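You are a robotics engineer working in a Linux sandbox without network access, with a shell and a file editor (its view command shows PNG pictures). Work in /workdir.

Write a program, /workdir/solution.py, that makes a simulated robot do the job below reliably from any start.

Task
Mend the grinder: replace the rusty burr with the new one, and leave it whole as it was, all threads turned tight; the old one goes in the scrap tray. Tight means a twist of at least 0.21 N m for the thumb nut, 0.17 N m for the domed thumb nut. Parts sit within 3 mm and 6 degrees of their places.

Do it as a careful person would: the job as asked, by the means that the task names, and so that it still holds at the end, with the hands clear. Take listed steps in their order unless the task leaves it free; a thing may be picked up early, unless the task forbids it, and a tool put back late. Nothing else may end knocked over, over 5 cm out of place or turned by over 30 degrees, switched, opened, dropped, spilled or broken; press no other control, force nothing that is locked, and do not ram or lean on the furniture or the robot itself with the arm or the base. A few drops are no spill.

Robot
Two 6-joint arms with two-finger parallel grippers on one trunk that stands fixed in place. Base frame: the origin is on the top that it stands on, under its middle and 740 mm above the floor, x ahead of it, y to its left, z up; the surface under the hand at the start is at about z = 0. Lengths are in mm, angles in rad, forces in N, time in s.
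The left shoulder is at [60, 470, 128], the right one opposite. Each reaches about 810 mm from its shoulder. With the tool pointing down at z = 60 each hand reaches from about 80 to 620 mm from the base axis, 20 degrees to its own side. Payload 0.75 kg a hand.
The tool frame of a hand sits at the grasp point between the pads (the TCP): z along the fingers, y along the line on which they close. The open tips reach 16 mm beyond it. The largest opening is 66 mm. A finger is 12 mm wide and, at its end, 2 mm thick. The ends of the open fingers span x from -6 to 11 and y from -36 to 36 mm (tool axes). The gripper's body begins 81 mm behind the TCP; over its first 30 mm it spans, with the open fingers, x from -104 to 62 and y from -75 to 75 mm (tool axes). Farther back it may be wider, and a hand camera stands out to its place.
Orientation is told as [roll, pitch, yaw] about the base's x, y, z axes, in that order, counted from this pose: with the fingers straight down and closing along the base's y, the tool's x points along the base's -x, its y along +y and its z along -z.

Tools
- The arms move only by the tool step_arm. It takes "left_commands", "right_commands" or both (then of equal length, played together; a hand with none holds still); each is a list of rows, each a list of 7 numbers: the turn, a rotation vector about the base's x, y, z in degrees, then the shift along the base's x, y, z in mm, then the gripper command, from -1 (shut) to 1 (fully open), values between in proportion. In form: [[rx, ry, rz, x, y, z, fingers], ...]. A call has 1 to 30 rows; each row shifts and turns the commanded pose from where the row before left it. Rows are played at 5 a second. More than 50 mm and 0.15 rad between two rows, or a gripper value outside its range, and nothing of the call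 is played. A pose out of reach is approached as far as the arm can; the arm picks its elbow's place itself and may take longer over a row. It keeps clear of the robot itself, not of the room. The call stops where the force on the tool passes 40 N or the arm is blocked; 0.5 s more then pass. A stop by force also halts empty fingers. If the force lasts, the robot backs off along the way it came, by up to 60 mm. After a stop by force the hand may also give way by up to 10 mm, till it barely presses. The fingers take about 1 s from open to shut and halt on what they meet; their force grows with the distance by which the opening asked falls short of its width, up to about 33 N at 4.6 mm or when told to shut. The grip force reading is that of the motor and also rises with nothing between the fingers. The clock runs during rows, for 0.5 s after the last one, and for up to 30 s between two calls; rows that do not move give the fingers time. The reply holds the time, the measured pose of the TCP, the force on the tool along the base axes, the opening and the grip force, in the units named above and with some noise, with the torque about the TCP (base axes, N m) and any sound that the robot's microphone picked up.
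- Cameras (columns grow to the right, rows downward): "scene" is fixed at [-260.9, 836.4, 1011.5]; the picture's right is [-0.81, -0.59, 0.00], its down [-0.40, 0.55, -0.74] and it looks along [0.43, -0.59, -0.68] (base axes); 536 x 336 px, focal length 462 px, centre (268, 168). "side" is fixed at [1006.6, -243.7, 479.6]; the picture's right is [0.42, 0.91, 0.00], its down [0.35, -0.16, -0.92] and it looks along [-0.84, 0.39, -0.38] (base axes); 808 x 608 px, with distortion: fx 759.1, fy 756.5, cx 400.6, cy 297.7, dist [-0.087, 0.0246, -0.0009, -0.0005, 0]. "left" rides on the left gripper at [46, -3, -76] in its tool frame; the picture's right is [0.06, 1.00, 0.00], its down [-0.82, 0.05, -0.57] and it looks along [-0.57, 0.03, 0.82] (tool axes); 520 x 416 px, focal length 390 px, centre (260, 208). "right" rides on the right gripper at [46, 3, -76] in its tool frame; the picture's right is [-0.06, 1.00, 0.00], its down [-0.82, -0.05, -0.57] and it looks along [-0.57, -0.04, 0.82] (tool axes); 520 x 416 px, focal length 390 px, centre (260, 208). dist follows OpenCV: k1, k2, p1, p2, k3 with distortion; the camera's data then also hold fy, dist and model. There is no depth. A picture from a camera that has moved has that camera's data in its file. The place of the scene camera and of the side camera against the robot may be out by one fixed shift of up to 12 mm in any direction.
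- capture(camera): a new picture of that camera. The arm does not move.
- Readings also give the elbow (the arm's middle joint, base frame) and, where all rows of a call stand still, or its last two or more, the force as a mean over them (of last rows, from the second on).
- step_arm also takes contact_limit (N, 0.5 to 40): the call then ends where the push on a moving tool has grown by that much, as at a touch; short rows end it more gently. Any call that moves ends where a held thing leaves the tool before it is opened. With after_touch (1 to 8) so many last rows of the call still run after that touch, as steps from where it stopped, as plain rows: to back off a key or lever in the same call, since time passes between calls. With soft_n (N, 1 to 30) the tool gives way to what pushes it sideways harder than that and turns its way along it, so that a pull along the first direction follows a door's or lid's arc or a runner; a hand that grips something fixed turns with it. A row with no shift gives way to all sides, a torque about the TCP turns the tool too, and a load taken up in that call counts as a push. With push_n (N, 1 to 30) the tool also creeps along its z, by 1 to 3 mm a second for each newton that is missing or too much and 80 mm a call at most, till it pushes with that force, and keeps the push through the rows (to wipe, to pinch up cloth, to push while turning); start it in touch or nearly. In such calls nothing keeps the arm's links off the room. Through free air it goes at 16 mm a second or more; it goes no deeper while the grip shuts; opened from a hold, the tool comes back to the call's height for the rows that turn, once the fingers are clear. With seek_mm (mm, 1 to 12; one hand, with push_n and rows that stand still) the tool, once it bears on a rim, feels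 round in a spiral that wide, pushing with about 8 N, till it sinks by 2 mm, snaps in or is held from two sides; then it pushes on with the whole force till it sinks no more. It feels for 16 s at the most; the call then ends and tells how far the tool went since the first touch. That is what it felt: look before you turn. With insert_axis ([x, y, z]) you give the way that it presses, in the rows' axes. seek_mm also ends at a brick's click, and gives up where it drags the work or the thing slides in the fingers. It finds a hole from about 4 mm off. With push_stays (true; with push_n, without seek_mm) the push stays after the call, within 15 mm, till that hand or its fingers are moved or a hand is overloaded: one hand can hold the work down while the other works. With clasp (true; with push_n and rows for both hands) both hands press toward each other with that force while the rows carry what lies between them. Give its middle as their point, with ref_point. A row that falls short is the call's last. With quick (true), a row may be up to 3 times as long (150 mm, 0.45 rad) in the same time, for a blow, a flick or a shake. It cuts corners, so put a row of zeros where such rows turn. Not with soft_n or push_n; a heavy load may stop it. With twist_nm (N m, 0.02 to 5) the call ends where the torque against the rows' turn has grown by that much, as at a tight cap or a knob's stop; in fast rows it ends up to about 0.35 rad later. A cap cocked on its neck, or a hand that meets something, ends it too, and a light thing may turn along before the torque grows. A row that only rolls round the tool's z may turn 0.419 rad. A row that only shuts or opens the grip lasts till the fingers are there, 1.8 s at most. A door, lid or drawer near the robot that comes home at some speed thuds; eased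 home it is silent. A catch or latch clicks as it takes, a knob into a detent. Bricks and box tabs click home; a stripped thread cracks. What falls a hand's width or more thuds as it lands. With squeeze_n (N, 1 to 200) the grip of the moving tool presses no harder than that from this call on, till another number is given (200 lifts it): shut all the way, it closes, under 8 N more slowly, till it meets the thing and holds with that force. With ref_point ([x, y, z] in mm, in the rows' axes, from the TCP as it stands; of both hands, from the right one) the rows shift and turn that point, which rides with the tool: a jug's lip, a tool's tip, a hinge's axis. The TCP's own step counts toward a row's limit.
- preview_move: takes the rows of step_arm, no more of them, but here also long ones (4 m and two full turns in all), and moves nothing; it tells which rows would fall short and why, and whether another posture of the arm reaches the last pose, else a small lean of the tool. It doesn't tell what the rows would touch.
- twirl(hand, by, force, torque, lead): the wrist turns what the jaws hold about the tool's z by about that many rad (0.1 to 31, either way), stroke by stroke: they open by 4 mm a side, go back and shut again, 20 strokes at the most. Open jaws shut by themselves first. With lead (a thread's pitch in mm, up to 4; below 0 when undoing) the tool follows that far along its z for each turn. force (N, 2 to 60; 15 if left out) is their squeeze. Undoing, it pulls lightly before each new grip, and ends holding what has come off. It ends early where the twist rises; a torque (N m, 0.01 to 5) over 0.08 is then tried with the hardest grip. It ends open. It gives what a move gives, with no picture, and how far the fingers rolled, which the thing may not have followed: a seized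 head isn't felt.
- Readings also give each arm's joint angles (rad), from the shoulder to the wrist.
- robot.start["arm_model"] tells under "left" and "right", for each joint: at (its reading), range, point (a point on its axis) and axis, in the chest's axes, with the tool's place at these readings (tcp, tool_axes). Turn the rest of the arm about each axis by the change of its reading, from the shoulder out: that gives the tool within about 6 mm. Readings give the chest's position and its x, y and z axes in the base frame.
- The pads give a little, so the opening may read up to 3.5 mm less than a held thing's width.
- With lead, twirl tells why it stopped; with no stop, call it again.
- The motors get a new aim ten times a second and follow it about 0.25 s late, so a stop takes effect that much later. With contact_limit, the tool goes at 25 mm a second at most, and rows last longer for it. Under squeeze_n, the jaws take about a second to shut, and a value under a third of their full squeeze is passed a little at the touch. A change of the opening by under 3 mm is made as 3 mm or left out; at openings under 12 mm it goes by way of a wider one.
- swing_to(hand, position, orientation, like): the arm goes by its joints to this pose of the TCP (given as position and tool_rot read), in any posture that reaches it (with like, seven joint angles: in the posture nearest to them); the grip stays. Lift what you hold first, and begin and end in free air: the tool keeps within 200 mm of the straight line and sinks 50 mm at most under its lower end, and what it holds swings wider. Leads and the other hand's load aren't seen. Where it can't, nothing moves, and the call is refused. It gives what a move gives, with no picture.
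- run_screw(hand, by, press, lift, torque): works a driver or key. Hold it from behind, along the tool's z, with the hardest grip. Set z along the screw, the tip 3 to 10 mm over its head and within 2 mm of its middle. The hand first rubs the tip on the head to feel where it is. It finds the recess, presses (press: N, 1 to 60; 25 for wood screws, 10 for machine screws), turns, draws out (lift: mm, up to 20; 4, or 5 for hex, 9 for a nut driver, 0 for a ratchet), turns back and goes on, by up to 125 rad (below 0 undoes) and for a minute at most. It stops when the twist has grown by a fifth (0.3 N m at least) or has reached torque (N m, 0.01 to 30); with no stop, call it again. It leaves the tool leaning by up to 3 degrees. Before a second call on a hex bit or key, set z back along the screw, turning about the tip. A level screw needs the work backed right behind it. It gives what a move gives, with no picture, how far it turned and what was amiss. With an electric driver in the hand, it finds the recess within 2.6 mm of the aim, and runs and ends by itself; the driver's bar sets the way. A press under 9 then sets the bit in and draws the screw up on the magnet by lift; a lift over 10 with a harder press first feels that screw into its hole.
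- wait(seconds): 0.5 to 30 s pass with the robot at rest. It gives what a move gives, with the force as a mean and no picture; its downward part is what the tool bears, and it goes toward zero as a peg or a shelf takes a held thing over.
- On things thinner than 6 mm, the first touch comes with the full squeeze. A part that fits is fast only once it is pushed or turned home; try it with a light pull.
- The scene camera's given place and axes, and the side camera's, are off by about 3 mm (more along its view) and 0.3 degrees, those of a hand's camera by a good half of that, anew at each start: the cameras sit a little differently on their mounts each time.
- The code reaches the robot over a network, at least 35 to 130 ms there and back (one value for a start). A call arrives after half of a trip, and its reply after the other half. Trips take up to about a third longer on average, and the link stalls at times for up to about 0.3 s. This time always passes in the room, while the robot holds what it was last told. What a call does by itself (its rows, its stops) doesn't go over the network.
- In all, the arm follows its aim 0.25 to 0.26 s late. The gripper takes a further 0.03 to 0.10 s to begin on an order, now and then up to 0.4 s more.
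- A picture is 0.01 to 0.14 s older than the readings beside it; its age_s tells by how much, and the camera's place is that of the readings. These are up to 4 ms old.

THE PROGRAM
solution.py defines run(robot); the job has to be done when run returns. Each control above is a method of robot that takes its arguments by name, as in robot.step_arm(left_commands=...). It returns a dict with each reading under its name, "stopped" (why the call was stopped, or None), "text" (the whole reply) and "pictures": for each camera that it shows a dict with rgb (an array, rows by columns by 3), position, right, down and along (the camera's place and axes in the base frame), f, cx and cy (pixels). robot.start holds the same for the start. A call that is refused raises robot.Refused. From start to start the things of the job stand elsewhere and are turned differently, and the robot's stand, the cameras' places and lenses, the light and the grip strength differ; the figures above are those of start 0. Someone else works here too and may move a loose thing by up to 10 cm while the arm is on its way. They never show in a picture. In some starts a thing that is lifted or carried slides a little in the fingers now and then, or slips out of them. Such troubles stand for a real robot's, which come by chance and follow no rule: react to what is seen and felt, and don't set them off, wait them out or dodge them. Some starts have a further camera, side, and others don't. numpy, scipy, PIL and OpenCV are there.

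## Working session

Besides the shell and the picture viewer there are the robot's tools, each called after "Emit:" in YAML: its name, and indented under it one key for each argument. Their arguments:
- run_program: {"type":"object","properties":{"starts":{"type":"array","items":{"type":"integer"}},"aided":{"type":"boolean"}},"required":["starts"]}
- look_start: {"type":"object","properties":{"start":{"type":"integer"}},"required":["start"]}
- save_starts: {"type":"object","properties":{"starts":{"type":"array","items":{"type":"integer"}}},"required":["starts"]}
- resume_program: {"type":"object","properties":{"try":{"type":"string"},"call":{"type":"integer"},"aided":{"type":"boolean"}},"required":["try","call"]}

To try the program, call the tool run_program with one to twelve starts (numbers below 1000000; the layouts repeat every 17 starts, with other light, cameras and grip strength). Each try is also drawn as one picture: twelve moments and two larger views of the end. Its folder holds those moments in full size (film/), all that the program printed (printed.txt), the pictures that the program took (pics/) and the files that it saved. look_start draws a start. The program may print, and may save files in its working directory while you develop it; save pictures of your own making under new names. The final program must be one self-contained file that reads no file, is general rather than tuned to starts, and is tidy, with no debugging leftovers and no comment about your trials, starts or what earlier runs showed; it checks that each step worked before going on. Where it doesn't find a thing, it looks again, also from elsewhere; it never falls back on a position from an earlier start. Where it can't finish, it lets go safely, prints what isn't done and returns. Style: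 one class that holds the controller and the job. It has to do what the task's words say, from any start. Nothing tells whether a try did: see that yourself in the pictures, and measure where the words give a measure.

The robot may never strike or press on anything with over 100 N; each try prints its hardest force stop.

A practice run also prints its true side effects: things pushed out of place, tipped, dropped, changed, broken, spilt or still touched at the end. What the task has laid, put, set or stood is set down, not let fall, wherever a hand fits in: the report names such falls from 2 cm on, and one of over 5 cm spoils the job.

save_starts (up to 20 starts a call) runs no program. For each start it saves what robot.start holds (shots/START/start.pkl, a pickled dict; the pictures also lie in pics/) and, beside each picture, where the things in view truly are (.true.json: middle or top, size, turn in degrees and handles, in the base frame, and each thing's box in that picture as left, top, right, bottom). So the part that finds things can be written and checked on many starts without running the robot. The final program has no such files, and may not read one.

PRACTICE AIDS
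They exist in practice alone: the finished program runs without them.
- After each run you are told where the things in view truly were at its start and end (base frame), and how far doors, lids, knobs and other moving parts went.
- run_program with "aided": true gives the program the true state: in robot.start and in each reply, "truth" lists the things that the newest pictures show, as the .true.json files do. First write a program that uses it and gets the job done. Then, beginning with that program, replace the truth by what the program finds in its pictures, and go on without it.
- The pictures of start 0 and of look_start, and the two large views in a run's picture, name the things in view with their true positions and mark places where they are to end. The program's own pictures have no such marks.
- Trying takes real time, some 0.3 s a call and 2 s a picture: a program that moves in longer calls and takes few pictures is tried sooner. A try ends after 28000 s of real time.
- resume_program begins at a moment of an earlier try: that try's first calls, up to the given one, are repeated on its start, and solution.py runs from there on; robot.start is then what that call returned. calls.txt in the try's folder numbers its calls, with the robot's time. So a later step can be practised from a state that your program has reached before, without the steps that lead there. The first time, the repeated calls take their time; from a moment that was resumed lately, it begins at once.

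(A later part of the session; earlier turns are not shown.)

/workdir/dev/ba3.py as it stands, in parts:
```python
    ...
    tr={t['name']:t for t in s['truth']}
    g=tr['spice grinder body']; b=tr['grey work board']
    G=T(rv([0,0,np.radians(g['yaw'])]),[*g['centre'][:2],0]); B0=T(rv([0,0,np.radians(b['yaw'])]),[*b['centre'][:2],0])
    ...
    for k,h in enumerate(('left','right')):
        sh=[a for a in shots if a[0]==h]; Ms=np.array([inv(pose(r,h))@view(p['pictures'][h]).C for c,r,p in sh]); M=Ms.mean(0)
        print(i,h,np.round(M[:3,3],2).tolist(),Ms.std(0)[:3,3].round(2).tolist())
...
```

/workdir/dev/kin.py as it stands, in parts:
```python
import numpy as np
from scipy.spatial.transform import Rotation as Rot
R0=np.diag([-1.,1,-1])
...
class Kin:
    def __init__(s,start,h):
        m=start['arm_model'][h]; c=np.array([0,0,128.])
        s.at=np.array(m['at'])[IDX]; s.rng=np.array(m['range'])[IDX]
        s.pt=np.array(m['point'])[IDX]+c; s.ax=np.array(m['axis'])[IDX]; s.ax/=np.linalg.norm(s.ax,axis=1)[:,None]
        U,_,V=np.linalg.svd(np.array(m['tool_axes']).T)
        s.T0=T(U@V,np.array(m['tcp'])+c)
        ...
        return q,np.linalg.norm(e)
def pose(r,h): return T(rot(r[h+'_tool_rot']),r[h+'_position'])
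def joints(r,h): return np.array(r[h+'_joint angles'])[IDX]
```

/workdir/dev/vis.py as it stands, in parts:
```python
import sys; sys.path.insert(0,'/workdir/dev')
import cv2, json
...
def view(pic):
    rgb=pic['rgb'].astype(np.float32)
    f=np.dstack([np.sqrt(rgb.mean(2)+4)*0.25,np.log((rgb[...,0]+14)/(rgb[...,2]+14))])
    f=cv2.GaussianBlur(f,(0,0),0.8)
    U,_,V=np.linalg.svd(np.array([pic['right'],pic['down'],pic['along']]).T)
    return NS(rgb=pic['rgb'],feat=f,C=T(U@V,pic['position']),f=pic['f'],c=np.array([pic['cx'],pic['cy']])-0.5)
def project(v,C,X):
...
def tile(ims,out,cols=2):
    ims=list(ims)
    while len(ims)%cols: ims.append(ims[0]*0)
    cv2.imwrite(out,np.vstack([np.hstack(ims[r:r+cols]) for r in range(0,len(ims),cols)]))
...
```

```bash
cd /workdir; cat > p1_geom.py <<'EOF'
"""Mend the grinder: take it apart, swap the rusty burr for the new one, and put it together.

The arms' readings are only roughly true, so the hand cameras do the measuring: the edges of a
3-D model of every thing are fitted to each picture, and one Kalman filter keeps the poses of
the things, the error of each arm and the mount of each camera. Lengths are in mm, angles in rad.
"""
from types import SimpleNamespace as Record

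import cv2
import numpy as np
from scipy.spatial.transform import Rotation

# ---------------------------------------------------------------------------- poses

UP = np.array([0.0, 0.0, 1.0])
TOOL_DOWN = np.diag([-1.0, 1.0, -1.0])


def turn(vector):
    return Rotation.from_rotvec(vector).as_matrix()


def turn_of(matrix):
    return Rotation.from_matrix(matrix).as_rotvec()


def frame(axes=np.eye(3), place=(0, 0, 0)):
    pose = np.eye(4)
    pose[:3, :3], pose[:3, 3] = axes, place
    return pose


def upright(x, y, z, yaw=0.0):
    return frame(turn(yaw * UP), (x, y, z))


def inverse(pose):
    return frame(pose[:3, :3].T, -pose[:3, :3].T @ pose[:3, 3])


def carry(pose, points):
    return np.asarray(points, float) @ pose[:3, :3].T + pose[:3, 3]


def shifted(pose, by):
    return frame(pose[:3, :3], pose[:3, 3] + by)


def nudged(pose, step):
    """The pose moved by a six-vector: a shift, and a turn about its own origin."""
    return frame(turn(step[3:]) @ pose[:3, :3], pose[:3, 3] + step[:3])


def gap(pose, goal):
    """The six-vector that nudges a pose into the goal."""
    return np.r_[goal[:3, 3] - pose[:3, 3], turn_of(goal[:3, :3] @ pose[:3, :3].T)]


def unit(vectors):
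    vectors = np.asarray(vectors, float)
    return vectors / np.maximum(np.linalg.norm(vectors, axis=-1, keepdims=True), 1e-9)


def wrap(angle, period=2 * np.pi):
    return (angle + period / 2) % period - period / 2


def bearing(vector):
    return np.arctan2(vector[1], vector[0])


def heading(angle):
    return np.array([np.cos(angle), np.sin(angle), 0.0])


def yaw_of(pose):
    return bearing(pose[:3, 1]) - np.pi / 2


def tilt_of(pose):
    return np.arccos(np.clip(pose[2, 2], -1, 1))


def spread(xy=0.0, z=0.0, tilt=0.0, yaw=0.0):
    """Covariance of a pose from its standard deviations in mm and degrees."""
    return np.diag(np.r_[xy, xy, z, np.radians([tilt, tilt, yaw])] ** 2)


EOF
cat > p2_shapes.py <<'EOF'
# ---------------------------------------------------------------------------- shapes

# How the inner side of an edge differs from its outer side, as (lightness, warmth of colour).
ANY, LIGHT, DARK, WARM, COLD = range(5)
CONTRAST = np.array([(0, 0), (1, 0), (-1, 0), (0, 1), (0, -1)], float)


def line(start, end, outward, contrast=ANY):
    return "line", contrast, np.array(start, float), np.array(end, float), np.array(outward, float)


def circle(radius, z, contrast=ANY, x=0, y=0):
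    """A level circle; a negative radius is the rim of a hole."""
    return "circle", contrast, np.array([x, y, z], float), radius


def flank(low, high, contrast=ANY, x=0, y=0):
    """The two outlines of a cone between two (radius, z) pairs."""
    return "flank", contrast, np.array([x, y, 0.0]), low, high


def rectangle(half_x, half_y, z, contrast=ANY, y=0, side=1):
    corners = [(-half_x, y - half_y, z), (half_x, y - half_y, z), (half_x, y + half_y, z), (-half_x, y + half_y, z)]
    return [line(corners[i], corners[(i + 1) % 4], side * heading((i - 1) * np.pi / 2), contrast) for i in range(4)]


def dome(profile, contrast=ANY, x=0, y=0):
    """The outline of a smooth round body given by its (radius, z) profile."""
    return "dome", contrast, np.array([x, y, 0.0]), np.array(profile, float)


def block(half_x, half_y, low, high, y=0):
    return "block", np.array([-half_x, y - half_y, low]), np.array([half_x, y + half_y, high])


def drum(radius, low, high, x=0, y=0):
    return "drum", np.array([x, y]), radius, low, high


def trace(edge, eye, step):
    """Points along an edge as seen from the eye, with its direction and outward side at each."""
    kind, _, at, *rest = edge
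    if kind == "line":
        count = max(2, int(np.linalg.norm(rest[0] - at) / step))
        points = at + np.outer((np.arange(count) + 0.5) / count, rest[0] - at)
        return points, np.tile(unit(rest[0] - at), (count, 1)), np.tile(rest[1], (count, 1))
    if kind == "circle":
        angles = np.linspace(0, 2 * np.pi, max(10, int(2 * np.pi * abs(rest[0]) / step)), endpoint=False)
        radial = np.c_[np.cos(angles), np.sin(angles), 0 * angles]
        return at + abs(rest[0]) * radial, np.cross(UP, radial), np.sign(rest[0]) * radial
    eye = eye - at
    if kind == "flank":
        count = max(2, int(np.hypot(*np.subtract(*rest)) / step))
        share = (np.arange(count) + 0.5) / count
        radius, z = (rest[0] + np.outer(share, np.subtract(rest[1], rest[0]))).T
        slope = np.full(count, (rest[1][0] - rest[0][0]) / (rest[1][1] - rest[0][1]))
    else:
        knots = np.arange(len(rest[0]))
        fine = np.linspace(0, knots[-1], 400)
        curve = CubicSpline(knots, rest[0])
        (radius, z), rate = curve(fine).T, curve(fine, 1)
        slope = rate[:, 0] / np.maximum(rate[:, 1], 1e-6)
    cosine = (radius + slope * (eye[2] - z)) / max(np.hypot(*eye[:2]), 1e-6)
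    keep = np.abs(cosine) < 1
    radius, z, slope, cosine = radius[keep], z[keep], slope[keep], cosine[keep]
    angles = bearing(eye) + np.r_[-np.arccos(cosine), np.arccos(cosine)[::-1]]
    radius, z, slope = (np.r_[v, v[::-1]][:, None] for v in (radius, z, slope))
    radial = np.c_[np.cos(angles), np.sin(angles), 0 * angles]
    points, outward = radius * radial + z * UP, unit(radial - slope * UP)
    along = unit(np.cross(outward, eye - points))
    keep = slice(None)
    if kind == "dome":
        walked = np.cumsum(np.linalg.norm(np.diff(points, axis=0, prepend=points[:1]), axis=1))
        keep = np.unique(walked // step, return_index=True)[1]
    return (at + points)[keep], along[keep], outward[keep]


def hidden(solids, points, eye):
    """Which points have one of the solids between them and the eye."""
    reach = np.linalg.norm(eye - points, axis=1)
    rays = unit(eye - points)
    rays[np.abs(rays) < 1e-9] = 1e-9
    blocked = np.zeros(len(points), bool)
    for kind, *size in solids:
        if kind == "block":
            a, b = (size[0] - points) / rays, (size[1] - points) / rays
            enter, leave = np.minimum(a, b).max(1), np.maximum(a, b).min(1)
        else:
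            centre, radius, low, high = size
            off, level = points[:, :2] - centre, (rays[:, :2] ** 2).sum(1)
            middle = -(off * rays[:, :2]).sum(1)
            half = np.sqrt(np.maximum(middle ** 2 - level * ((off ** 2).sum(1) - radius ** 2), 0))
            a, b = (low - points[:, 2]) / rays[:, 2], (high - points[:, 2]) / rays[:, 2]
            enter = np.maximum((middle - half) / level, np.minimum(a, b))
            leave = np.minimum((middle + half) / level, np.maximum(a, b))
        blocked |= np.minimum(leave, reach) > np.maximum(enter, 0) + 0.3
    return blocked


def finger_edges(opening):
    """The straight outlines of both fingers, in the tool's frame."""
    edges = []
    for side in (-1, 1):
        def spot(x, out, z):
            return x, side * (opening / 2 + out), z
        edges += [line(spot(-1.9, 0.2, 17.1), spot(-17.1, 4.45, -25), (-1, 0, 0)),
                  line(spot(7.0, 0.2, 17.1), spot(-1.9, 0.2, 17.1), (0, -side, 0)),
                  line(spot(8.2, 1.6, 17.1), spot(13.5, 13.9, -10), (1, 0, 0))]
    return edges


EOF
cat > p3_models.py <<'EOF'
BOARD_TOP = 12.0
LID_TOP = 90.0
STUD_X = 64.0

SHAPES = {
    "board": Record(edges=rectangle(390, 145.3, 0, WARM, side=-1), solids=[]),
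    "tray": Record(edges=rectangle(55, 45, 20, WARM), solids=[]),
    "body": Record(
        edges=rectangle(83.6, 55.6, -1, WARM) + rectangle(78, 50, -75, WARM) + [circle(31.7, 0.3, COLD)],
        solids=[block(82, 54, -8, -1.5), block(77, 49, -78, -1.5), drum(6, 0, 83),
                drum(8, 0, 20, x=STUD_X), drum(8, 0, 20, x=-STUD_X)]),
    "burr": Record(edges=[], solids=[drum(15, 0, 12), drum(10, 12, 25.5)]),
    "ring": Record(edges=[], solids=[drum(26.5, 0, 19.5)]),
    "hopper": Record(
        edges=[circle(29.05, 40), circle(-26.7, 40, LIGHT)] + rectangle(76.7, 13.2, 4, WARM),
        solids=[drum(28, 0, 39.5), block(76, 12.5, 0, 3.5)]),
    "nut": Record(edges=[circle(14.1, 17), circle(-3, 17, LIGHT)], solids=[drum(13.3, 0, 16.5)]),
    "crank": Record(edges=[], solids=[block(11, 11, 0, 11.5), block(8, 35, 3, 8, y=-43), drum(11.5, 8, 36, y=-70)]),
    "cap": Record(edges=[], solids=[drum(12.5, 0, 20)]),
}

# Every part of the grinder: its shape, and its seat as seen from the middle of the lid.
PARTS = {
    "rusty burr": ("burr", (0, 0, 0)),
    "new burr": ("burr", (0, 0, 0)),
    "ring": ("ring", (0, 0, 0)),
    "hopper": ("hopper", (0, 0, 20)),
    "first nut": ("nut", (-STUD_X, 0, 24)),
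    "second nut": ("nut", (STUD_X, 0, 24)),
    "crank": ("crank", (0, 0, 64)),
    "domed nut": ("cap", (0, 0, 76)),
}

EOF
cat > p4_pics.py <<'EOF'
# ---------------------------------------------------------------------------- pictures

def develop(picture):
    """A picture as lightness and warmth of colour, whose steps a colour cast leaves alone."""
    rgb = picture["rgb"].astype(np.float32)
    layers = np.dstack([0.25 * np.sqrt(rgb.mean(2) + 4), np.log((rgb[..., 0] + 14) / (rgb[..., 2] + 14))])
    return Record(rgb=rgb, layers=cv2.GaussianBlur(layers, (0, 0), 0.8), f=picture["f"],
                  centre=np.array([picture["cx"], picture["cy"]]) - 0.5, size=np.array(rgb.shape[1::-1]), maps={})


def project(view, camera, points):
    local = carry(inverse(camera), points)
    return view.f * local[..., :2] / np.maximum(local[..., 2:], 1e-3) + view.centre


def sample(image, pixels):
    pixels = pixels.astype(np.float32)
    return cv2.remap(image, pixels[..., 0], pixels[..., 1], cv2.INTER_LINEAR, borderMode=cv2.BORDER_REPLICATE)


def step_strength(steps, contrast):
    """Size of steps in (lightness, warmth), and whether they have the expected sense."""
    size = np.hypot(steps[..., 0], steps[..., 1])
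    return size, ((steps * contrast).sum(-1) >= 0.25 * size * np.abs(contrast).sum(-1))


def crossings(view, seen, reach):
    """Offset and strength of the picture's edges along the normal through each model point."""
    offsets = np.arange(-reach - 2, reach + 3)
    pixels = seen.pixels[:, None] + offsets[:, None] * seen.normals[:, None]
    sideways = 1.5 * seen.normals[:, None, ::-1] * (-1, 1)
    profile = sum(sample(view.layers, pixels + k * sideways) for k in (-1, 0, 1)) / 3
    size, right_sense = step_strength(profile[:, :-2] - profile[:, 2:], CONTRAST[seen.contrast][:, None])
    before, here, after = size[:, :-2], size[:, 1:-1], size[:, 2:]
    peak = (here >= before) & (here > after) & right_sense[:, 1:-1]
    fraction = np.clip(0.5 * (before - after) / np.minimum(before - 2 * here + after, -1e-6), -0.5, 0.5)
    return offsets[2:-2] + fraction, np.where(peak, np.clip((here - 0.03) / 0.15, 0, 1), 0)


def edge_map(view, direction, contrast, margin):
    """How well each pixel's surroundings show an edge facing one of 16 directions."""
    if (direction, contrast, margin) not in view.maps:
        if "slopes" not in view.maps:
            view.maps["slopes"] = [cv2.Sobel(view.layers, cv2.CV_32F, *order) / 4 for order in ((1, 0), (0, 1))]
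        across, down = view.maps["slopes"]
        c, s = heading(direction * np.pi / 8)[:2].astype(np.float32)
        size, right_sense = step_strength(-c * across - s * down, CONTRAST[contrast].astype(np.float32))
        purity = size ** 2 / ((across ** 2 + down ** 2).sum(2) + 1e-6)
        score = np.clip((size - 0.04) / 0.15, 0, 1) * purity ** 4 * right_sense
        score = cv2.GaussianBlur(cv2.dilate(score, np.ones((3, 3), np.uint8)), (0, 0), 1.0)
        view.maps[direction, contrast, margin] = np.pad(score - cv2.blur(score, (25, 25)) / 2, margin)
    return view.maps[direction, contrast, margin]


def slide(view, seen, reach):
    """The shift in pixels at which the model points lie best on edges, and their summed score."""
    total = np.zeros((reach + 1, reach + 1), np.float32)
    directions = np.round(bearing(seen.normals.T) * 8 / np.pi).astype(int) % 16
    for (u, v), direction, contrast in zip(np.round(seen.pixels).astype(int), directions, seen.contrast):
        total += edge_map(view, direction, contrast, reach)[v:v + 2 * reach + 1:2, u:u + 2 * reach + 1:2]
    row, column = np.unravel_index(total.argmax(), total.shape)
    return 2.0 * np.array([column, row]) - reach, total[row, column]


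def subset(seen, keep):
    return Record(**{key: value[keep] for key, value in vars(seen).items()})


EOF
cat > p5_arm.py <<'EOF'
# ---------------------------------------------------------------------------- the robot

HANDS = ("left", "right")
JOINTS = [0, 1, 3, 4, 5, 6]
DEAD_BAND = np.array([3, 14, 7, 4, 5, 4]) * 1e-3
FULL_OPENING = 66.0
ARM_LENGTH = 606.0
HAND_LENGTH = 200.0


class GrinderRepair:
    """Controller of both arms, the model of the scene, and the job itself."""

    def __init__(self, robot):
        self.robot = robot
        self.reply = robot.start
        self.arms = {hand: self.describe_arm(hand) for hand in HANDS}
        self.things = {}
        self.covariance = np.zeros((0, 0))
        for hand in HANDS:
            picture = robot.start["pictures"][hand]
            axes = Rotation.from_matrix(np.array([picture[k] for k in ("right", "down", "along")]).T).as_matrix()
            mount = inverse(self.reading(hand)) @ frame(axes, picture["position"])
            self.enter(hand, None, None, frame(), spread(4, 3, 2.5, 1.5))
            self.enter(hand + " camera", None, hand, mount, spread(2, 2, 0.2, 0.2))
            self.enter(hand + " fingers", Record(edges=finger_edges(FULL_OPENING), solids=[]), hand, frame())

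    # ------------------------------------------------------------------------ kinematics

    def describe_arm(self, hand):
        model, chest = self.reply["arm_model"][hand], np.array(self.reply["chest position"])
        points = np.array(model["point"])[JOINTS] + chest
        axes = Rotation.from_matrix(np.array(model["tool_axes"]).T).as_matrix()
        return Record(angles=np.array(model["at"])[JOINTS], limits=np.array(model["range"])[JOINTS],
                      points=points, axes=unit(np.array(model["axis"])[JOINTS]), shoulder=points[1],
                      tool=frame(axes, model["tcp"] + chest), aim=self.reading(hand), opening=FULL_OPENING,
                      slack=np.zeros(6), last_look=self.reading(hand))

    def reading(self, hand):
        """The pose of the tool as the motors tell it."""
        axes = Rotation.from_euler("xyz", self.reply[hand + "_tool_rot"]).as_matrix() @ TOOL_DOWN
        return frame(axes, self.reply[hand + "_position"])

    def forward(self, hand, angles):
        """Tool pose and Jacobian at these joint angles."""
        arm, pose, axes, points = self.arms[hand], frame(), [], []
        for point, axis, change in zip(arm.points, arm.axes, angles - arm.angles):
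            axes.append(pose[:3, :3] @ axis)
            points.append(carry(pose, point))
            swing = turn(axis * change)
            pose = pose @ frame(swing, point - swing @ point)
        pose = pose @ arm.tool
        return pose, np.vstack([np.cross(axes, pose[:3, 3] - points).T, np.transpose(axes)])

    def joint_angles(self, hand, pose):
        """The joint angles for a pose near the present one."""
        angles = np.array(self.reply[hand + "_joint angles"])[JOINTS]
        weights = np.repeat([1, HAND_LENGTH], 3)
        for _ in range(6):
            now, jacobian = self.forward(hand, angles)
            jacobian = jacobian * weights[:, None]
            angles = angles + np.linalg.solve(jacobian.T @ jacobian + 25 * np.eye(6), jacobian.T @ (gap(now, pose) * weights))
        return angles

    def azimuth(self, hand, place):
        return bearing(np.asarray(place)[:2] - self.arms[hand].shoulder[:2])

    def twist(self, hand, pose):
        """How far the wrist is rolled from its middle at this pose."""
        return wrap(yaw_of(pose) - self.azimuth(hand, pose[:3, 3]))

    def stretch(self, hand, pose):
        """Distance from the shoulder to the wrist at this true tool pose."""
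        wrist = carry(self.as_read(hand, pose), (0, 0, -HAND_LENGTH))
        return np.linalg.norm(wrist - self.arms[hand].shoulder)

    def arm_error(self, hand, place):
        """The arm's error as a six-vector; it turns with the arm about the shoulder."""
        axes = turn(self.azimuth(hand, place) * UP)
        return (gap(frame(), self.things[hand].pose).reshape(2, 3) @ axes.T).ravel()

    def as_read(self, hand, pose):
        """What the motors tell when the tool truly has this pose."""
        return nudged(pose, -self.arm_error(hand, pose[:3, 3]))

    # ------------------------------------------------------------------------ moving

    def play(self, hand, poses, opening=None, rest=0, **options):
        """Lead the arm's aim through the poses, one a row; returns why it stopped, if it did."""
        arm = self.arms[hand]
        arm.opening = arm.opening if opening is None else opening
        grip = float(np.clip(2 * arm.opening / FULL_OPENING - 1, -1, 1))
        poses = [arm.aim, *poses]
        poses += poses[-1:] * rest
        for first in range(0, len(poses) - 1, 30):
            batch = poses[first:first + 31]
            steps = [gap(a, b) for a, b in zip(batch, batch[1:])]
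            rows = [[*np.degrees(s[3:]).tolist(), *s[:3].tolist(), grip] for s in steps]
            before = self.joint_angles(hand, self.reading(hand))
            asked = self.joint_angles(hand, batch[-1]) - self.joint_angles(hand, batch[0])
            self.reply = self.robot.step_arm(**{hand + "_commands": rows}, **options)
            moved = self.joint_angles(hand, self.reading(hand)) - before
            arm.slack = np.clip(arm.slack + asked - moved, -DEAD_BAND, DEAD_BAND)
            arm.aim = batch[-1]
            if self.reply["stopped"] or "push_n" in options:
                self.forget_aim(hand)
            if self.reply["stopped"]:
                return self.reply["stopped"]
        return None

    def forget_aim(self, hand):
        """After the robot has led the arm by itself, its aim is about where the arm is."""
        self.arms[hand].aim, self.arms[hand].slack = self.reading(hand), np.zeros(6)

    def path(self, hand, start, goal, pace):
        """Poses along a straight line, turning the way that the wrist's range allows."""
        swing = sum(sign * (self.twist(hand, pose) + self.azimuth(hand, pose[:3, 3])) for sign, pose in ((1, goal), (-1, start)))
        rest = turn_of(turn(-swing * UP) @ goal[:3, :3] @ start[:3, :3].T)
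        shift = goal[:3, 3] - start[:3, 3]
        count = int(max(np.linalg.norm(shift) / pace, (abs(swing) + np.linalg.norm(rest)) / 0.14)) + 1
        return [frame(turn(s * swing * UP) @ turn(s * rest) @ start[:3, :3], start[:3, 3] + s * shift)
                for s in np.arange(1, count + 1) / count]

    def move(self, hand, *goals, pace=30, opening=None, **options):
        """Pass through these true tool poses, to within some millimetres."""
        poses = [self.arms[hand].aim]
        for goal in goals:
            poses += self.path(hand, poses[-1], self.as_read(hand, goal), pace)
        return self.play(hand, poses[1:], opening, **options)

    def settle(self, hand, goal, level=0.3, height=1.0, tries=6):
        """Bring the tool to a true pose close by, taking up each joint's dead band."""
        arm = self.arms[hand]
        for _ in range(tries):
            miss = gap(self.where(hand), goal)
            if np.hypot(*miss[:2]) < level and abs(miss[2]) < height and np.linalg.norm(miss[3:]) < 0.01 + 0.01 * level:
                return True
            need = self.joint_angles(hand, self.as_read(hand, goal)) - self.joint_angles(hand, self.reading(hand))
            take_up = np.clip(need / 0.002, -1, 1) ** 2 * (np.sign(need) * DEAD_BAND - arm.slack)
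            jacobian = self.forward(hand, self.joint_angles(hand, arm.aim))[1]
            aim = nudged(arm.aim, miss + jacobian @ (0.7 * take_up))
            if self.play(hand, self.path(hand, arm.aim, aim, 4), rest=1):
                return False
        return False

    def go(self, hand, goal, pace=20, opening=None, **tolerance):
        """Go straight to a true pose, slowing down before it, and settle there."""
        miss = gap(self.where(hand), goal)
        distance = np.linalg.norm(miss[:3])
        goals = self.path(hand, self.arms[hand].aim, self.as_read(hand, goal), pace)
        if distance > 12:
            near = shifted(self.as_read(hand, goal), -8 * unit(miss[:3]))
            goals = self.path(hand, self.arms[hand].aim, near, pace) + self.path(hand, near, self.as_read(hand, goal), 3)
        if (distance > 12 or np.linalg.norm(miss[3:]) > 0.1 or opening is not None) and self.play(hand, goals, opening):
            return False
        return self.settle(hand, goal, **tolerance)

EOF
cat > p6_see.py <<'EOF'
    # ------------------------------------------------------------------------ the model of the scene

    def enter(self, name, shape, on, pose, doubt=spread()):
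        """Put a thing into the model, or start afresh with it: its pose relative to what it is on."""
        if name not in self.things:
            size = len(self.covariance)
            self.covariance = np.pad(self.covariance, (0, 6))
            self.things[name] = Record(slot=slice(size, size + 6), shape=shape)
        thing = self.things[name]
        thing.on, thing.pose, thing.known = on, pose, True
        self.covariance[thing.slot], self.covariance[:, thing.slot] = 0, 0
        self.doubt(name, doubt)

    def doubt(self, name, more):
        """Add to the uncertainty of a thing; it is given in the base's axes."""
        axes = np.eye(6) if name in HANDS else np.kron(np.eye(2), self.basis(name))
        slot = self.things[name].slot
        self.covariance[slot, slot] += axes.T @ more @ axes

    def hand_over(self, name, to, doubt):
        """From now on the thing moves with another (or with nothing)."""
        self.enter(name, None, to, inverse(self.where(to)) @ self.where(name), doubt)

    def where(self, name):
        """The true pose of a thing in the base frame."""
        if name is None:
            return frame()
        if name in HANDS:
            return nudged(self.reading(name), self.arm_error(name, self.reply[name + "_position"]))
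        return self.where(self.things[name].on) @ self.things[name].pose

    def basis(self, name):
        """The axes in which the filter counts a thing's errors."""
        if name in HANDS:
            return turn(self.azimuth(name, self.reply[name + "_position"]) * UP)
        return self.where(self.things[name].on)[:3, :3]

    def chain(self, name):
        return [] if name is None else [name] + self.chain(self.things[name].on)

    def correct(self, poses, change):
        for name, thing in self.things.items():
            thing.pose = nudged(poses[name], change[thing.slot])

    def poses(self):
        return {name: thing.pose for name, thing in self.things.items()}

    # ------------------------------------------------------------------------ seeing

    def photograph(self, hand):
        arm, now = self.arms[hand], self.reading(hand)
        travel = gap(arm.last_look, now)
        distance, swing = np.linalg.norm(travel[:3]), np.linalg.norm(travel[3:])
        drift = min(0.25 + 0.012 * distance + 0.4 * swing, 2.5)
        self.doubt(hand, spread(drift, drift, 0.06 + 0.15 * drift, 0.1 + 0.15 * drift))
        arm.last_look = now
        return self.as_view(hand, self.robot.capture(camera=hand)["pictures"][hand])

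    def as_view(self, hand, picture):
        view = develop(picture)
        view.hand, view.opening = hand, self.reply[hand + "_grip_width"]
        camera, view.fingers = self.things[hand + " camera"].pose, np.zeros(view.rgb.shape[:2], np.uint8)
        edges = finger_edges(view.opening)
        for finger in (edges[:3], edges[3:]):
            ends = [edge[2] + share * (edge[3] - edge[2]) for edge in finger for share in (0, 1)]
            tips = project(view, camera, ends)
            far = [tips[i] + 700 * unit(tips[i + 1] - tips[i]) for i in (0, 4)]
            cv2.fillConvexPoly(view.fingers, cv2.convexHull(np.vstack([tips, far]).astype(np.int32)), 1)
        view.fingers = cv2.dilate(view.fingers, np.ones((11, 11), np.uint8))
        return view

    def edges_in(self, view, names, spacing=4.5):
        """The points of these things' edges that the model expects to be visible."""
        camera = self.where(view.hand + " camera")
        eye, rows = camera[:3, 3], []
        for index, name in enumerate(names):
            pose = self.where(name)
            local = carry(inverse(pose), eye)
            step = spacing * np.linalg.norm(local) / view.f
            for edge in self.things[name].shape.edges:
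                points, along, outward = trace(edge, local, step)
                rows.append((carry(pose, points), along @ pose[:3, :3].T, outward @ pose[:3, :3].T,
                             np.full(len(points), edge[1]), np.full(len(points), index)))
        points, along, outward, contrast, owner = (np.concatenate(column) for column in zip(*rows))
        pixels = project(view, camera, points)
        normals = unit(project(view, camera, points + 0.1 * along) - pixels)[:, ::-1] * (1, -1)
        normals *= np.copysign(1, ((project(view, camera, points + 0.1 * outward) - pixels) * normals).sum(1))[:, None]
        seen = Record(points=points, pixels=pixels, normals=normals, contrast=contrast, owner=owner)
        seen = subset(seen, ((points - eye) @ camera[:3, 2] > 20) & (pixels > 3).all(1) & (pixels < view.size - 4).all(1))
        if names == [view.hand + " fingers"]:
            return seen
        local = carry(inverse(self.where(view.hand)), seen.points)
        between = np.abs(local[:, 1]) < view.opening / 2 + 0.1 * np.clip(17 - local[:, 2], 0, 40) - 0.5
        blocked = (view.fingers[tuple(seen.pixels[:, ::-1].astype(int).T)] > 0) & ~(between & (local[:, 2] < 17))
        for name, thing in self.things.items():
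            if thing.known and thing.shape and thing.shape.solids:
                into = inverse(self.where(name))
                blocked |= hidden(thing.shape.solids, carry(into, seen.points), carry(into, eye))
        return subset(seen, ~blocked)

    def sensitivity(self, view, names, seen, directions):
        """How far each point moves in the picture, along its direction, with every unknown."""
        camera = self.where(view.hand + " camera")
        local = carry(inverse(camera), seen.points)
        slope = np.c_[directions, -(directions * local[:, :2]).sum(1) / local[:, 2]] * view.f / local[:, 2:]
        slope = slope @ camera[:3, :3].T
        jacobian = np.zeros((len(local), len(self.covariance)))
        movers = [(seen.owner == i, name, 1) for i, name in enumerate(names)]
        for rows, name, sign in movers + [(np.ones(len(local), bool), view.hand + " camera", -1)]:
            for link in self.chain(name) if rows.any() else ():
                axes, lever = self.basis(link), seen.points[rows] - self.where(link)[:3, 3]
                jacobian[rows, self.things[link].slot] += sign * np.c_[slope[rows] @ axes, np.cross(lever, slope[rows]) @ axes]
        return jacobian

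    def first_guess(self, view, names, reach):
        """The likeliest change of the unknowns that slides these things onto their edges."""
        seen = self.edges_in(view, names)
        if len(seen.points) < 12:
            return np.zeros(len(self.covariance))
        shift, _ = slide(view, seen, reach)
        jacobian = np.array([self.sensitivity(view, names, seen, np.tile(axis, (len(seen.points), 1))).mean(0) for axis in np.eye(2)])
        return self.covariance @ jacobian.T @ np.linalg.solve(jacobian @ self.covariance @ jacobian.T + np.eye(2), shift)

    def fit(self, view, names, change=None, widest=12.0):
        """Fit the things' edges to the picture and update the filter; returns the support of each."""
        size, before = len(self.covariance), self.poses()
        change = np.zeros(size) if change is None else change
        information = np.zeros((size, size))
        for share, least in ((1.3, 2.5), (1.0, 2.5), (0.7, 2), (0.45, 2), (0.3, 1.5), (0.15, 1.2), (0, 1), (0, 1)):
            self.correct(before, change)
            seen = self.edges_in(view, names)
            if len(seen.points) < 6:
                self.correct(before, 0 * change)
                return {name: Record(count=0, share=0.0) for name in names}
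            jacobian = self.sensitivity(view, names, seen, seen.normals)
            expected = np.sqrt(np.maximum(((jacobian @ self.covariance) * jacobian).sum(1), 0))
            width = np.maximum(share * np.minimum(expected, widest), least)
            offsets, strength = crossings(view, seen, int(2.5 * width.max()) + 1)
            votes = strength * np.exp(-0.5 * (offsets / width[:, None]) ** 2)
            total = votes.sum(1)
            residual = (votes * offsets).sum(1) / (total + 1e-9)
            weighted = jacobian.T * total / (total + 0.15) / (1.5 + width) ** 2
            information = weighted @ jacobian
            change = np.linalg.solve(np.eye(size) + self.covariance @ information, self.covariance @ (weighted @ residual + information @ change))
        self.correct(before, change)
        updated = np.linalg.solve(np.eye(size) + self.covariance @ information, self.covariance)
        self.covariance = (updated + updated.T) / 2
        hits = np.minimum(2 * total, 1)
        return {name: Record(count=int((seen.owner == i).sum()), share=hits[seen.owner == i].sum() / max((seen.owner == i).sum(), 1))
                for i, name in enumerate(names)}

    def visible(self):
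        return [name for name, thing in self.things.items()
                if thing.known and thing.shape and thing.shape.edges and not name.endswith("fingers")]

    def find_fingers(self, hand):
        """Learn from the fingers in the first picture how the camera sits on the hand."""
        view, names = self.as_view(hand, self.robot.start["pictures"][hand]), [hand + " fingers"]
        return self.fit(view, names, self.first_guess(view, names, 24), widest=6)[names[0]]

    def look(self, hand, reach=0):
        """Take a picture and bring the model up to date with it."""
        view = self.photograph(hand)
        fixed = [name for name in self.visible() if not set(self.chain(name)) & set(HANDS)]
        guess = self.first_guess(view, fixed, reach) if reach else None
        view.support = self.fit(view, self.visible(), guess, widest=6 if reach else 12)
        return view

EOF
cat > build.sh <<'EOF'
#!/bin/bash
cd /workdir; cat p[0-9]_*.py > core.py
EOF
chmod +x build.sh; sed -i 's/^from scipy.spatial.transform import Rotation/from scipy.interpolate import CubicSpline\nfrom scipy.spatial.transform import Rotation/' p1_geom.py; ./build.sh
cat > dev/dbg.py <<'EOF'
import sys,pickle,os,time
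sys.path.insert(0,'/workdir')
from core import *
import core
np.set_printoptions(precision=2,suppress=True,linewidth=200)
def overlay(job,view,names=None,s=1.5,gamma=0.65):
    im=cv2.resize((255*(view.rgb[:,:,::-1]/255.)**gamma).astype(np.uint8),None,fx=s,fy=s,interpolation=cv2.INTER_CUBIC)
    names=names or job.visible()
    if not names: return im
    seen=job.edges_in(view,names)
    if len(seen.points):
        off,st=crossings(view,seen,4); hit=(st*np.exp(-off**2/2)).sum(1)>0.25
        for p,k in zip(seen.pixels,hit): cv2.circle(im,tuple(int(round(a*16)) for a in (p+.5)*s-.5),13,(0,255,0) if k else (0,0,255),-1,cv2.LINE_AA,4)
    return im
def snapshot(job):
    return dict(reply={k:v for k,v in job.reply.items() if k not in('pictures',)},things={n:(t.on,t.pose.copy(),t.known) for n,t in job.things.items()},cov=job.covariance.copy())
class Dev(GrinderRepair):
    def __init__(s,robot):
        s.n=0; s.shots=[]; s.verbose=True
        os.makedirs('o',exist_ok=True)
        super().__init__(robot)
    def as_view(s,hand,picture):
        v=super().as_view(hand,picture); s.n+=1; v.n=s.n; v.rec=dict(n=s.n,hand=hand,picture=picture,before=snapshot(s)); s.shots.append(v.rec); return v
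    def note(s,v,tag=''):
        v.rec['after']=snapshot(s); v.rec['tag']=tag
        im=overlay(s,v); cv2.putText(im,'%d %s %s'%(v.n,v.hand,tag),(5,18),0,0.6,(0,255,255),1); cv2.imwrite('o/%03d.jpg'%v.n,im,[1,92])
        e=gap(frame(),s.things[v.hand].pose)
        print('  #%d t=%.0f %s %s tcp'%(v.n,s.reply['clock'],v.hand[0],tag),s.where(v.hand)[:3,3].round(1),'err',e[:3].round(1),np.degrees(e[3:]).round(1),' '.join('%s:%d/%.2f'%(k,a.count,a.share) for k,a in getattr(v,'support',{}).items() if a.count))
    def look(s,hand,*a,**k):
        v=super().look(hand,*a,**k); s.note(v); return v
    def settle(s,hand,goal,*a,**k):
        s.steps=0; r=super().settle(hand,goal,*a,**k); m=gap(s.where(hand),goal)
        if s.verbose: print('     settle',r,s.steps,m[:3].round(1),np.degrees(m[3:]).round(1))
        return r
    def play(s,hand,*a,**k):
        s.steps=getattr(s,'steps',0)+1
        r=super().play(hand,*a,**k)
        if r: print('     STOP',r,s.reply[hand+'_force'],s.where(hand)[:3,3])
        return r
    def save(s): pickle.dump(({k:v for k,v in s.robot.start.items()},s.shots),open('shots.pkl','wb'))
    def from_truth(s):
        tr={t['name']:t for t in s.robot.start['truth']}
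        g=tr['spice grinder body']; b=tr['grey work board']
        s.enter('body',SHAPES['body'],None,upright(*g['centre'][:2],LID_TOP,np.radians(g['yaw'])),spread(.3,0,0,.3))
        s.enter('board',SHAPES['board'],None,upright(*b['centre'][:2],BOARD_TOP,np.radians(b['yaw'])),spread(1,0,0,.5))
        for n,(sh,seat) in PARTS.items():
            if n!='new burr': s.enter(n,SHAPES[sh],'body',frame(place=seat),spread(.2,.1,0,.2))
        return tr
def down(x,y,z,yaw): return frame(turn(yaw*UP)@TOOL_DOWN,(x,y,z))
EOF
cat > solution.py <<'EOF'
import sys; sys.path.insert(0,'/workdir/dev')
from dbg import *
def run(robot):
    j=Dev(robot)
    try: go(j,robot)
    finally: j.save()
def brief(r,h): return {k[len(h)+1:]:r[k] for k in r if k.startswith(h) and k[len(h)+1:] in('position','tool_rot','force','wrist_torque','grip_width','gripper_force')}
def truth(r,n): return [(t['centre'],t['yaw'],t['tilt']) for t in r.get('truth',[]) if t['name']==n]
def go(j,robot):
    j.from_truth()
    for h in HANDS: print(j.find_fingers(h), j.things[h+' camera'].pose[:3,3])
    j.move('right',down(300,-330,300,0))
    h='left'; B=j.where('body'); c=B[:3,3]; az=j.azimuth(h,c)
    j.move(h,down(*(c[:2]-30*heading(az)[:2]),270,az)); j.look(h,50)
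    j.go(h,down(*c[:2],230,az+0.8)); j.look(h)
    j.go(h,down(*c[:2],230,az-0.8)); j.look(h)
    j.go(h,down(*c[:2],212,az),opening=42); j.look(h)
    j.go(h,down(*c[:2],185,az)); j.look(h)
    j.settle(h,down(*c[:2],185,az)); j.look(h)
    j.play(h,[],opening=0,rest=3,squeeze_n=15); print(brief(j.reply,h)); j.look(h)
    for i in range(5):
        r=j.reply=robot.twirl(hand=h,by=-6.28,force=25,lead=-1.5); print(r['text'].split('clock')[0], [l for l in r['text'].split('\n') if not l.startswith(('left_','right_','chest'))], brief(r,h)); j.forget_aim(h)
        v=j.look(h); print(truth(robot.capture(camera=h),'domed thumb nut'))
        if r[h+'_grip_width']<26: break
    j.play(h,[shifted(j.arms[h].aim,UP*k*4) for k in range(1,8)],opening=0 if r[h+'_grip_width']<26 else 40); j.look(h)
EOF
cat > m.sh <<'EOF'
#!/bin/bash
# m.sh run cols scale n n n
cd /workdir; python3 - "$@" <<'P'
import sys,glob,cv2,numpy as np
d=sorted(glob.glob('runs/%s*'%sys.argv[1]))[-1]; c=int(sys.argv[2]); s=float(sys.argv[3])
ims=[cv2.resize(cv2.imread('%s/o/%03d.jpg'%(d,int(n))),None,fx=s,fy=s,interpolation=cv2.INTER_AREA) for n in sys.argv[4:]]
while len(ims)%c: ims.append(ims[0]*0)
cv2.imwrite('v/a.png',np.vstack([np.hstack(ims[r:r+c]) for r in range(0,len(ims),c)]))
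P
EOF
chmod +x m.sh
```

```text
(no output)
```

Emit:
run_program:
  starts: [13]
  aided: true

```text
start 13: the program ran to its end; ended at 326 s after 61 calls; force stops 0; side effects: none; picture: runs/005_start13/film.png
truly, at the start (base frame, mm): spice grinder body middle [370.0, 167.0, 92.0], turned -99.0 degrees; new burr middle [218.0, 253.0, 25.0], turned 37.0 degrees; grinding ring middle [370.0, 167.0, 100.0], turned -99.0 degrees; grinder hopper middle [370.0, 167.0, 130.0], turned -99.0 degrees; grinder crank middle [335.0, 172.0, 172.0], turned -99.0 degrees; thumb nut middle [380.0, 230.0, 122.0], turned -99.0 degrees; thumb nut middle [360.0, 103.0, 122.0], turned -99.0 degrees; domed thumb nut middle [370.0, 167.0, 176.0], turned -99.0 degrees; rusty burr middle [370.0, 167.0, 103.0], turned -99.0 degrees; sumac scrap top [315.0, -250.0, 16.0], turned -92.0 degrees; grey work board middle [323.0, 0.0, 10.0], turned -92.0 degrees; scrap tray middle [315.0, -250.0, 22.0], turned -92.0 degrees; leaflet middle [605.0, 95.0, 133.0], turned -90.0 degrees
truly, at the end (base frame, mm): spice grinder body middle [370.0, 167.0, 92.0], turned -99.0 degrees; new burr middle [218.0, 253.0, 25.0], turned 37.0 degrees; grinding ring middle [370.0, 167.0, 100.0], turned -99.0 degrees; grinder hopper middle [370.0, 167.0, 130.0], turned -99.0 degrees; grinder crank middle [334.0, 173.0, 169.0], turned -99.0 degrees; thumb nut middle [380.0, 230.0, 122.0], turned -99.0 degrees; thumb nut middle [360.0, 103.0, 122.0], turned -99.0 degrees; domed thumb nut middle [370.0, 167.0, 181.0], turned 163.0 degrees; rusty burr middle [370.0, 167.0, 103.0], turned -99.0 degrees; sumac scrap top [315.0, -250.0, 16.0], turned -92.0 degrees; leaflet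 middle [605.0, 95.0, 133.0], turned -90.0 degrees; grey work board middle [323.0, 0.0, 10.0], turned -92.0 degrees; scrap tray middle [315.0, -250.0, 22.0], turned -92.0 degrees
truly, parts that move: white pastry box front wall turns from 90 (shut) to 0 (open) degrees: -0 at the start, -0 to -0 on the way, -0 at the end; white pastry box left front ear turns from 90 (shut) to 0 (open) degrees: -0 at the start, -0 to -0 on the way, -0 at the end; white pastry box wall top turns from 90 (shut) to 0 (open) degrees: -0 at the start, -0 to -0 on the way, -0 at the end
185.6], 'tool_rot': [0.014, 0.007, -0.777], 'force': [-9.6, 8.4, 0.1], 'wrist_torque': [-0.2, -0.22, 0.01], 'grip_width': 24.5, 'gripper_force': 12.5}
  #9 t=49 l  tcp [370.1 166.9 187.1] err [-0.3 -1.2  1.5] [-0.9 -0.6 -0.1] body:87/0.70 board:35/0.69 hopper:112/0.85 first nut:18/1.00
 ['clock: 94.1', 'fingers rolled: -6.283', 'strokes: 5'] {'position': [371.9, 167.8, 187.5], 'tool_rot': [0.021, -0.009, 0.063], 'force': [1.2, -1.7, 1.0], 'wrist_torque': [0.14, 0.22, 0.0], 'grip_width': 37.8, 'gripper_force': 0.0}
  #10 t=94 l  tcp [370.9 167.  188.7] err [-0.2 -1.3  1.2] [-0.9 -0.6 -0. ] body:50/0.82 board:7/0.71 hopper:139/0.72 first nut:32/1.00 second nut:44/0.99
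[([370.0, 167.0, 177.0], -108.0, 0)]
 ['clock: 165.5', 'fingers rolled: -6.283', 'strokes: 8'] {'position': [371.0, 167.6, 188.4], 'tool_rot': [0.001, -0.026, 1.335], 'force': [-2.9, 2.3, -2.5], 'wrist_torque': [-0.22, -0.22, 0.01], 'grip_width': 37.0, 'gripper_force': 0.0}
  #11 t=166 l  tcp [369.8 167.3 189.8] err [-0.6 -1.1  1.4] [-1.  -0.7 -0.1] body:88/0.91 board:88/1.00 hopper:101/0.95 first nut:44/1.00
[([370.0, 167.0, 178.0], -112.0, 0)]
 ['clock: 250.6', 'fingers rolled: -4.852', 'strokes: 5'] {'position': [371.1, 168.6, 190.0], 'tool_rot': [0.002, -0.03, 1.576], 'force': [-0.6, -0.2, 0.3], 'wrist_torque': [-0.12, -0.09, 0.03], 'grip_width': 66.0, 'gripper_force': 0.1}
  #12 t=251 l  tcp [370.  168.2 191.4] err [-0.6 -1.   1.4] [-0.9 -0.7 -0.2] body:115/0.93 board:127/1.00 hopper:134/0.95 first nut:49/1.00
[([370.0, 167.0, 179.0], 163.0, 0)]
 ['clock: 284.8', 'fingers rolled: -6.283', 'strokes: 3'] {'position': [370.9, 167.0, 191.5], 'tool_rot': [0.005, -0.028, 1.557], 'force': [-2.4, 2.8, -2.6], 'wrist_torque': [-0.23, -0.18, 0.01], 'grip_width': 37.8, 'gripper_force': 0.1}
  #13 t=285 l  tcp [369.8 166.5 192.9] err [-0.4 -1.2  1.4] [-1.  -0.7 -0.2] body:99/0.90 board:84/1.00 hopper:108/1.00 first nut:47/1.00
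[([370.0, 167.0, 180.0], 163.0, 0)]
 ['clock: 323.9', 'fingers rolled: -6.283', 'strokes: 3'] {'position': [371.3, 169.5, 191.6], 'tool_rot': [0.01, -0.031, 1.513], 'force': [-2.5, 0.9, -0.4], 'wrist_torque': [-0.16, -0.14, -0.02], 'grip_width': 38.0, 'gripper_force': 0.0}
  #14 t=324 l  tcp [370.1 169.  193.1] err [-0.5 -1.2  1.5] [-1.  -0.6 -0.2] body:88/0.91 board:78/1.00 hopper:104/0.98 first nut:50/1.00
[([370.0, 167.0, 181.0], 163.0, 0)]
  #15 t=326 l  tcp [369.5 169.5 216.6] err [-0.6 -1.2  1.6] [-1.  -0.7 -0.2] body:77/0.90 board:86/1.00 hopper:108/0.97 first nut:46/1.00
```

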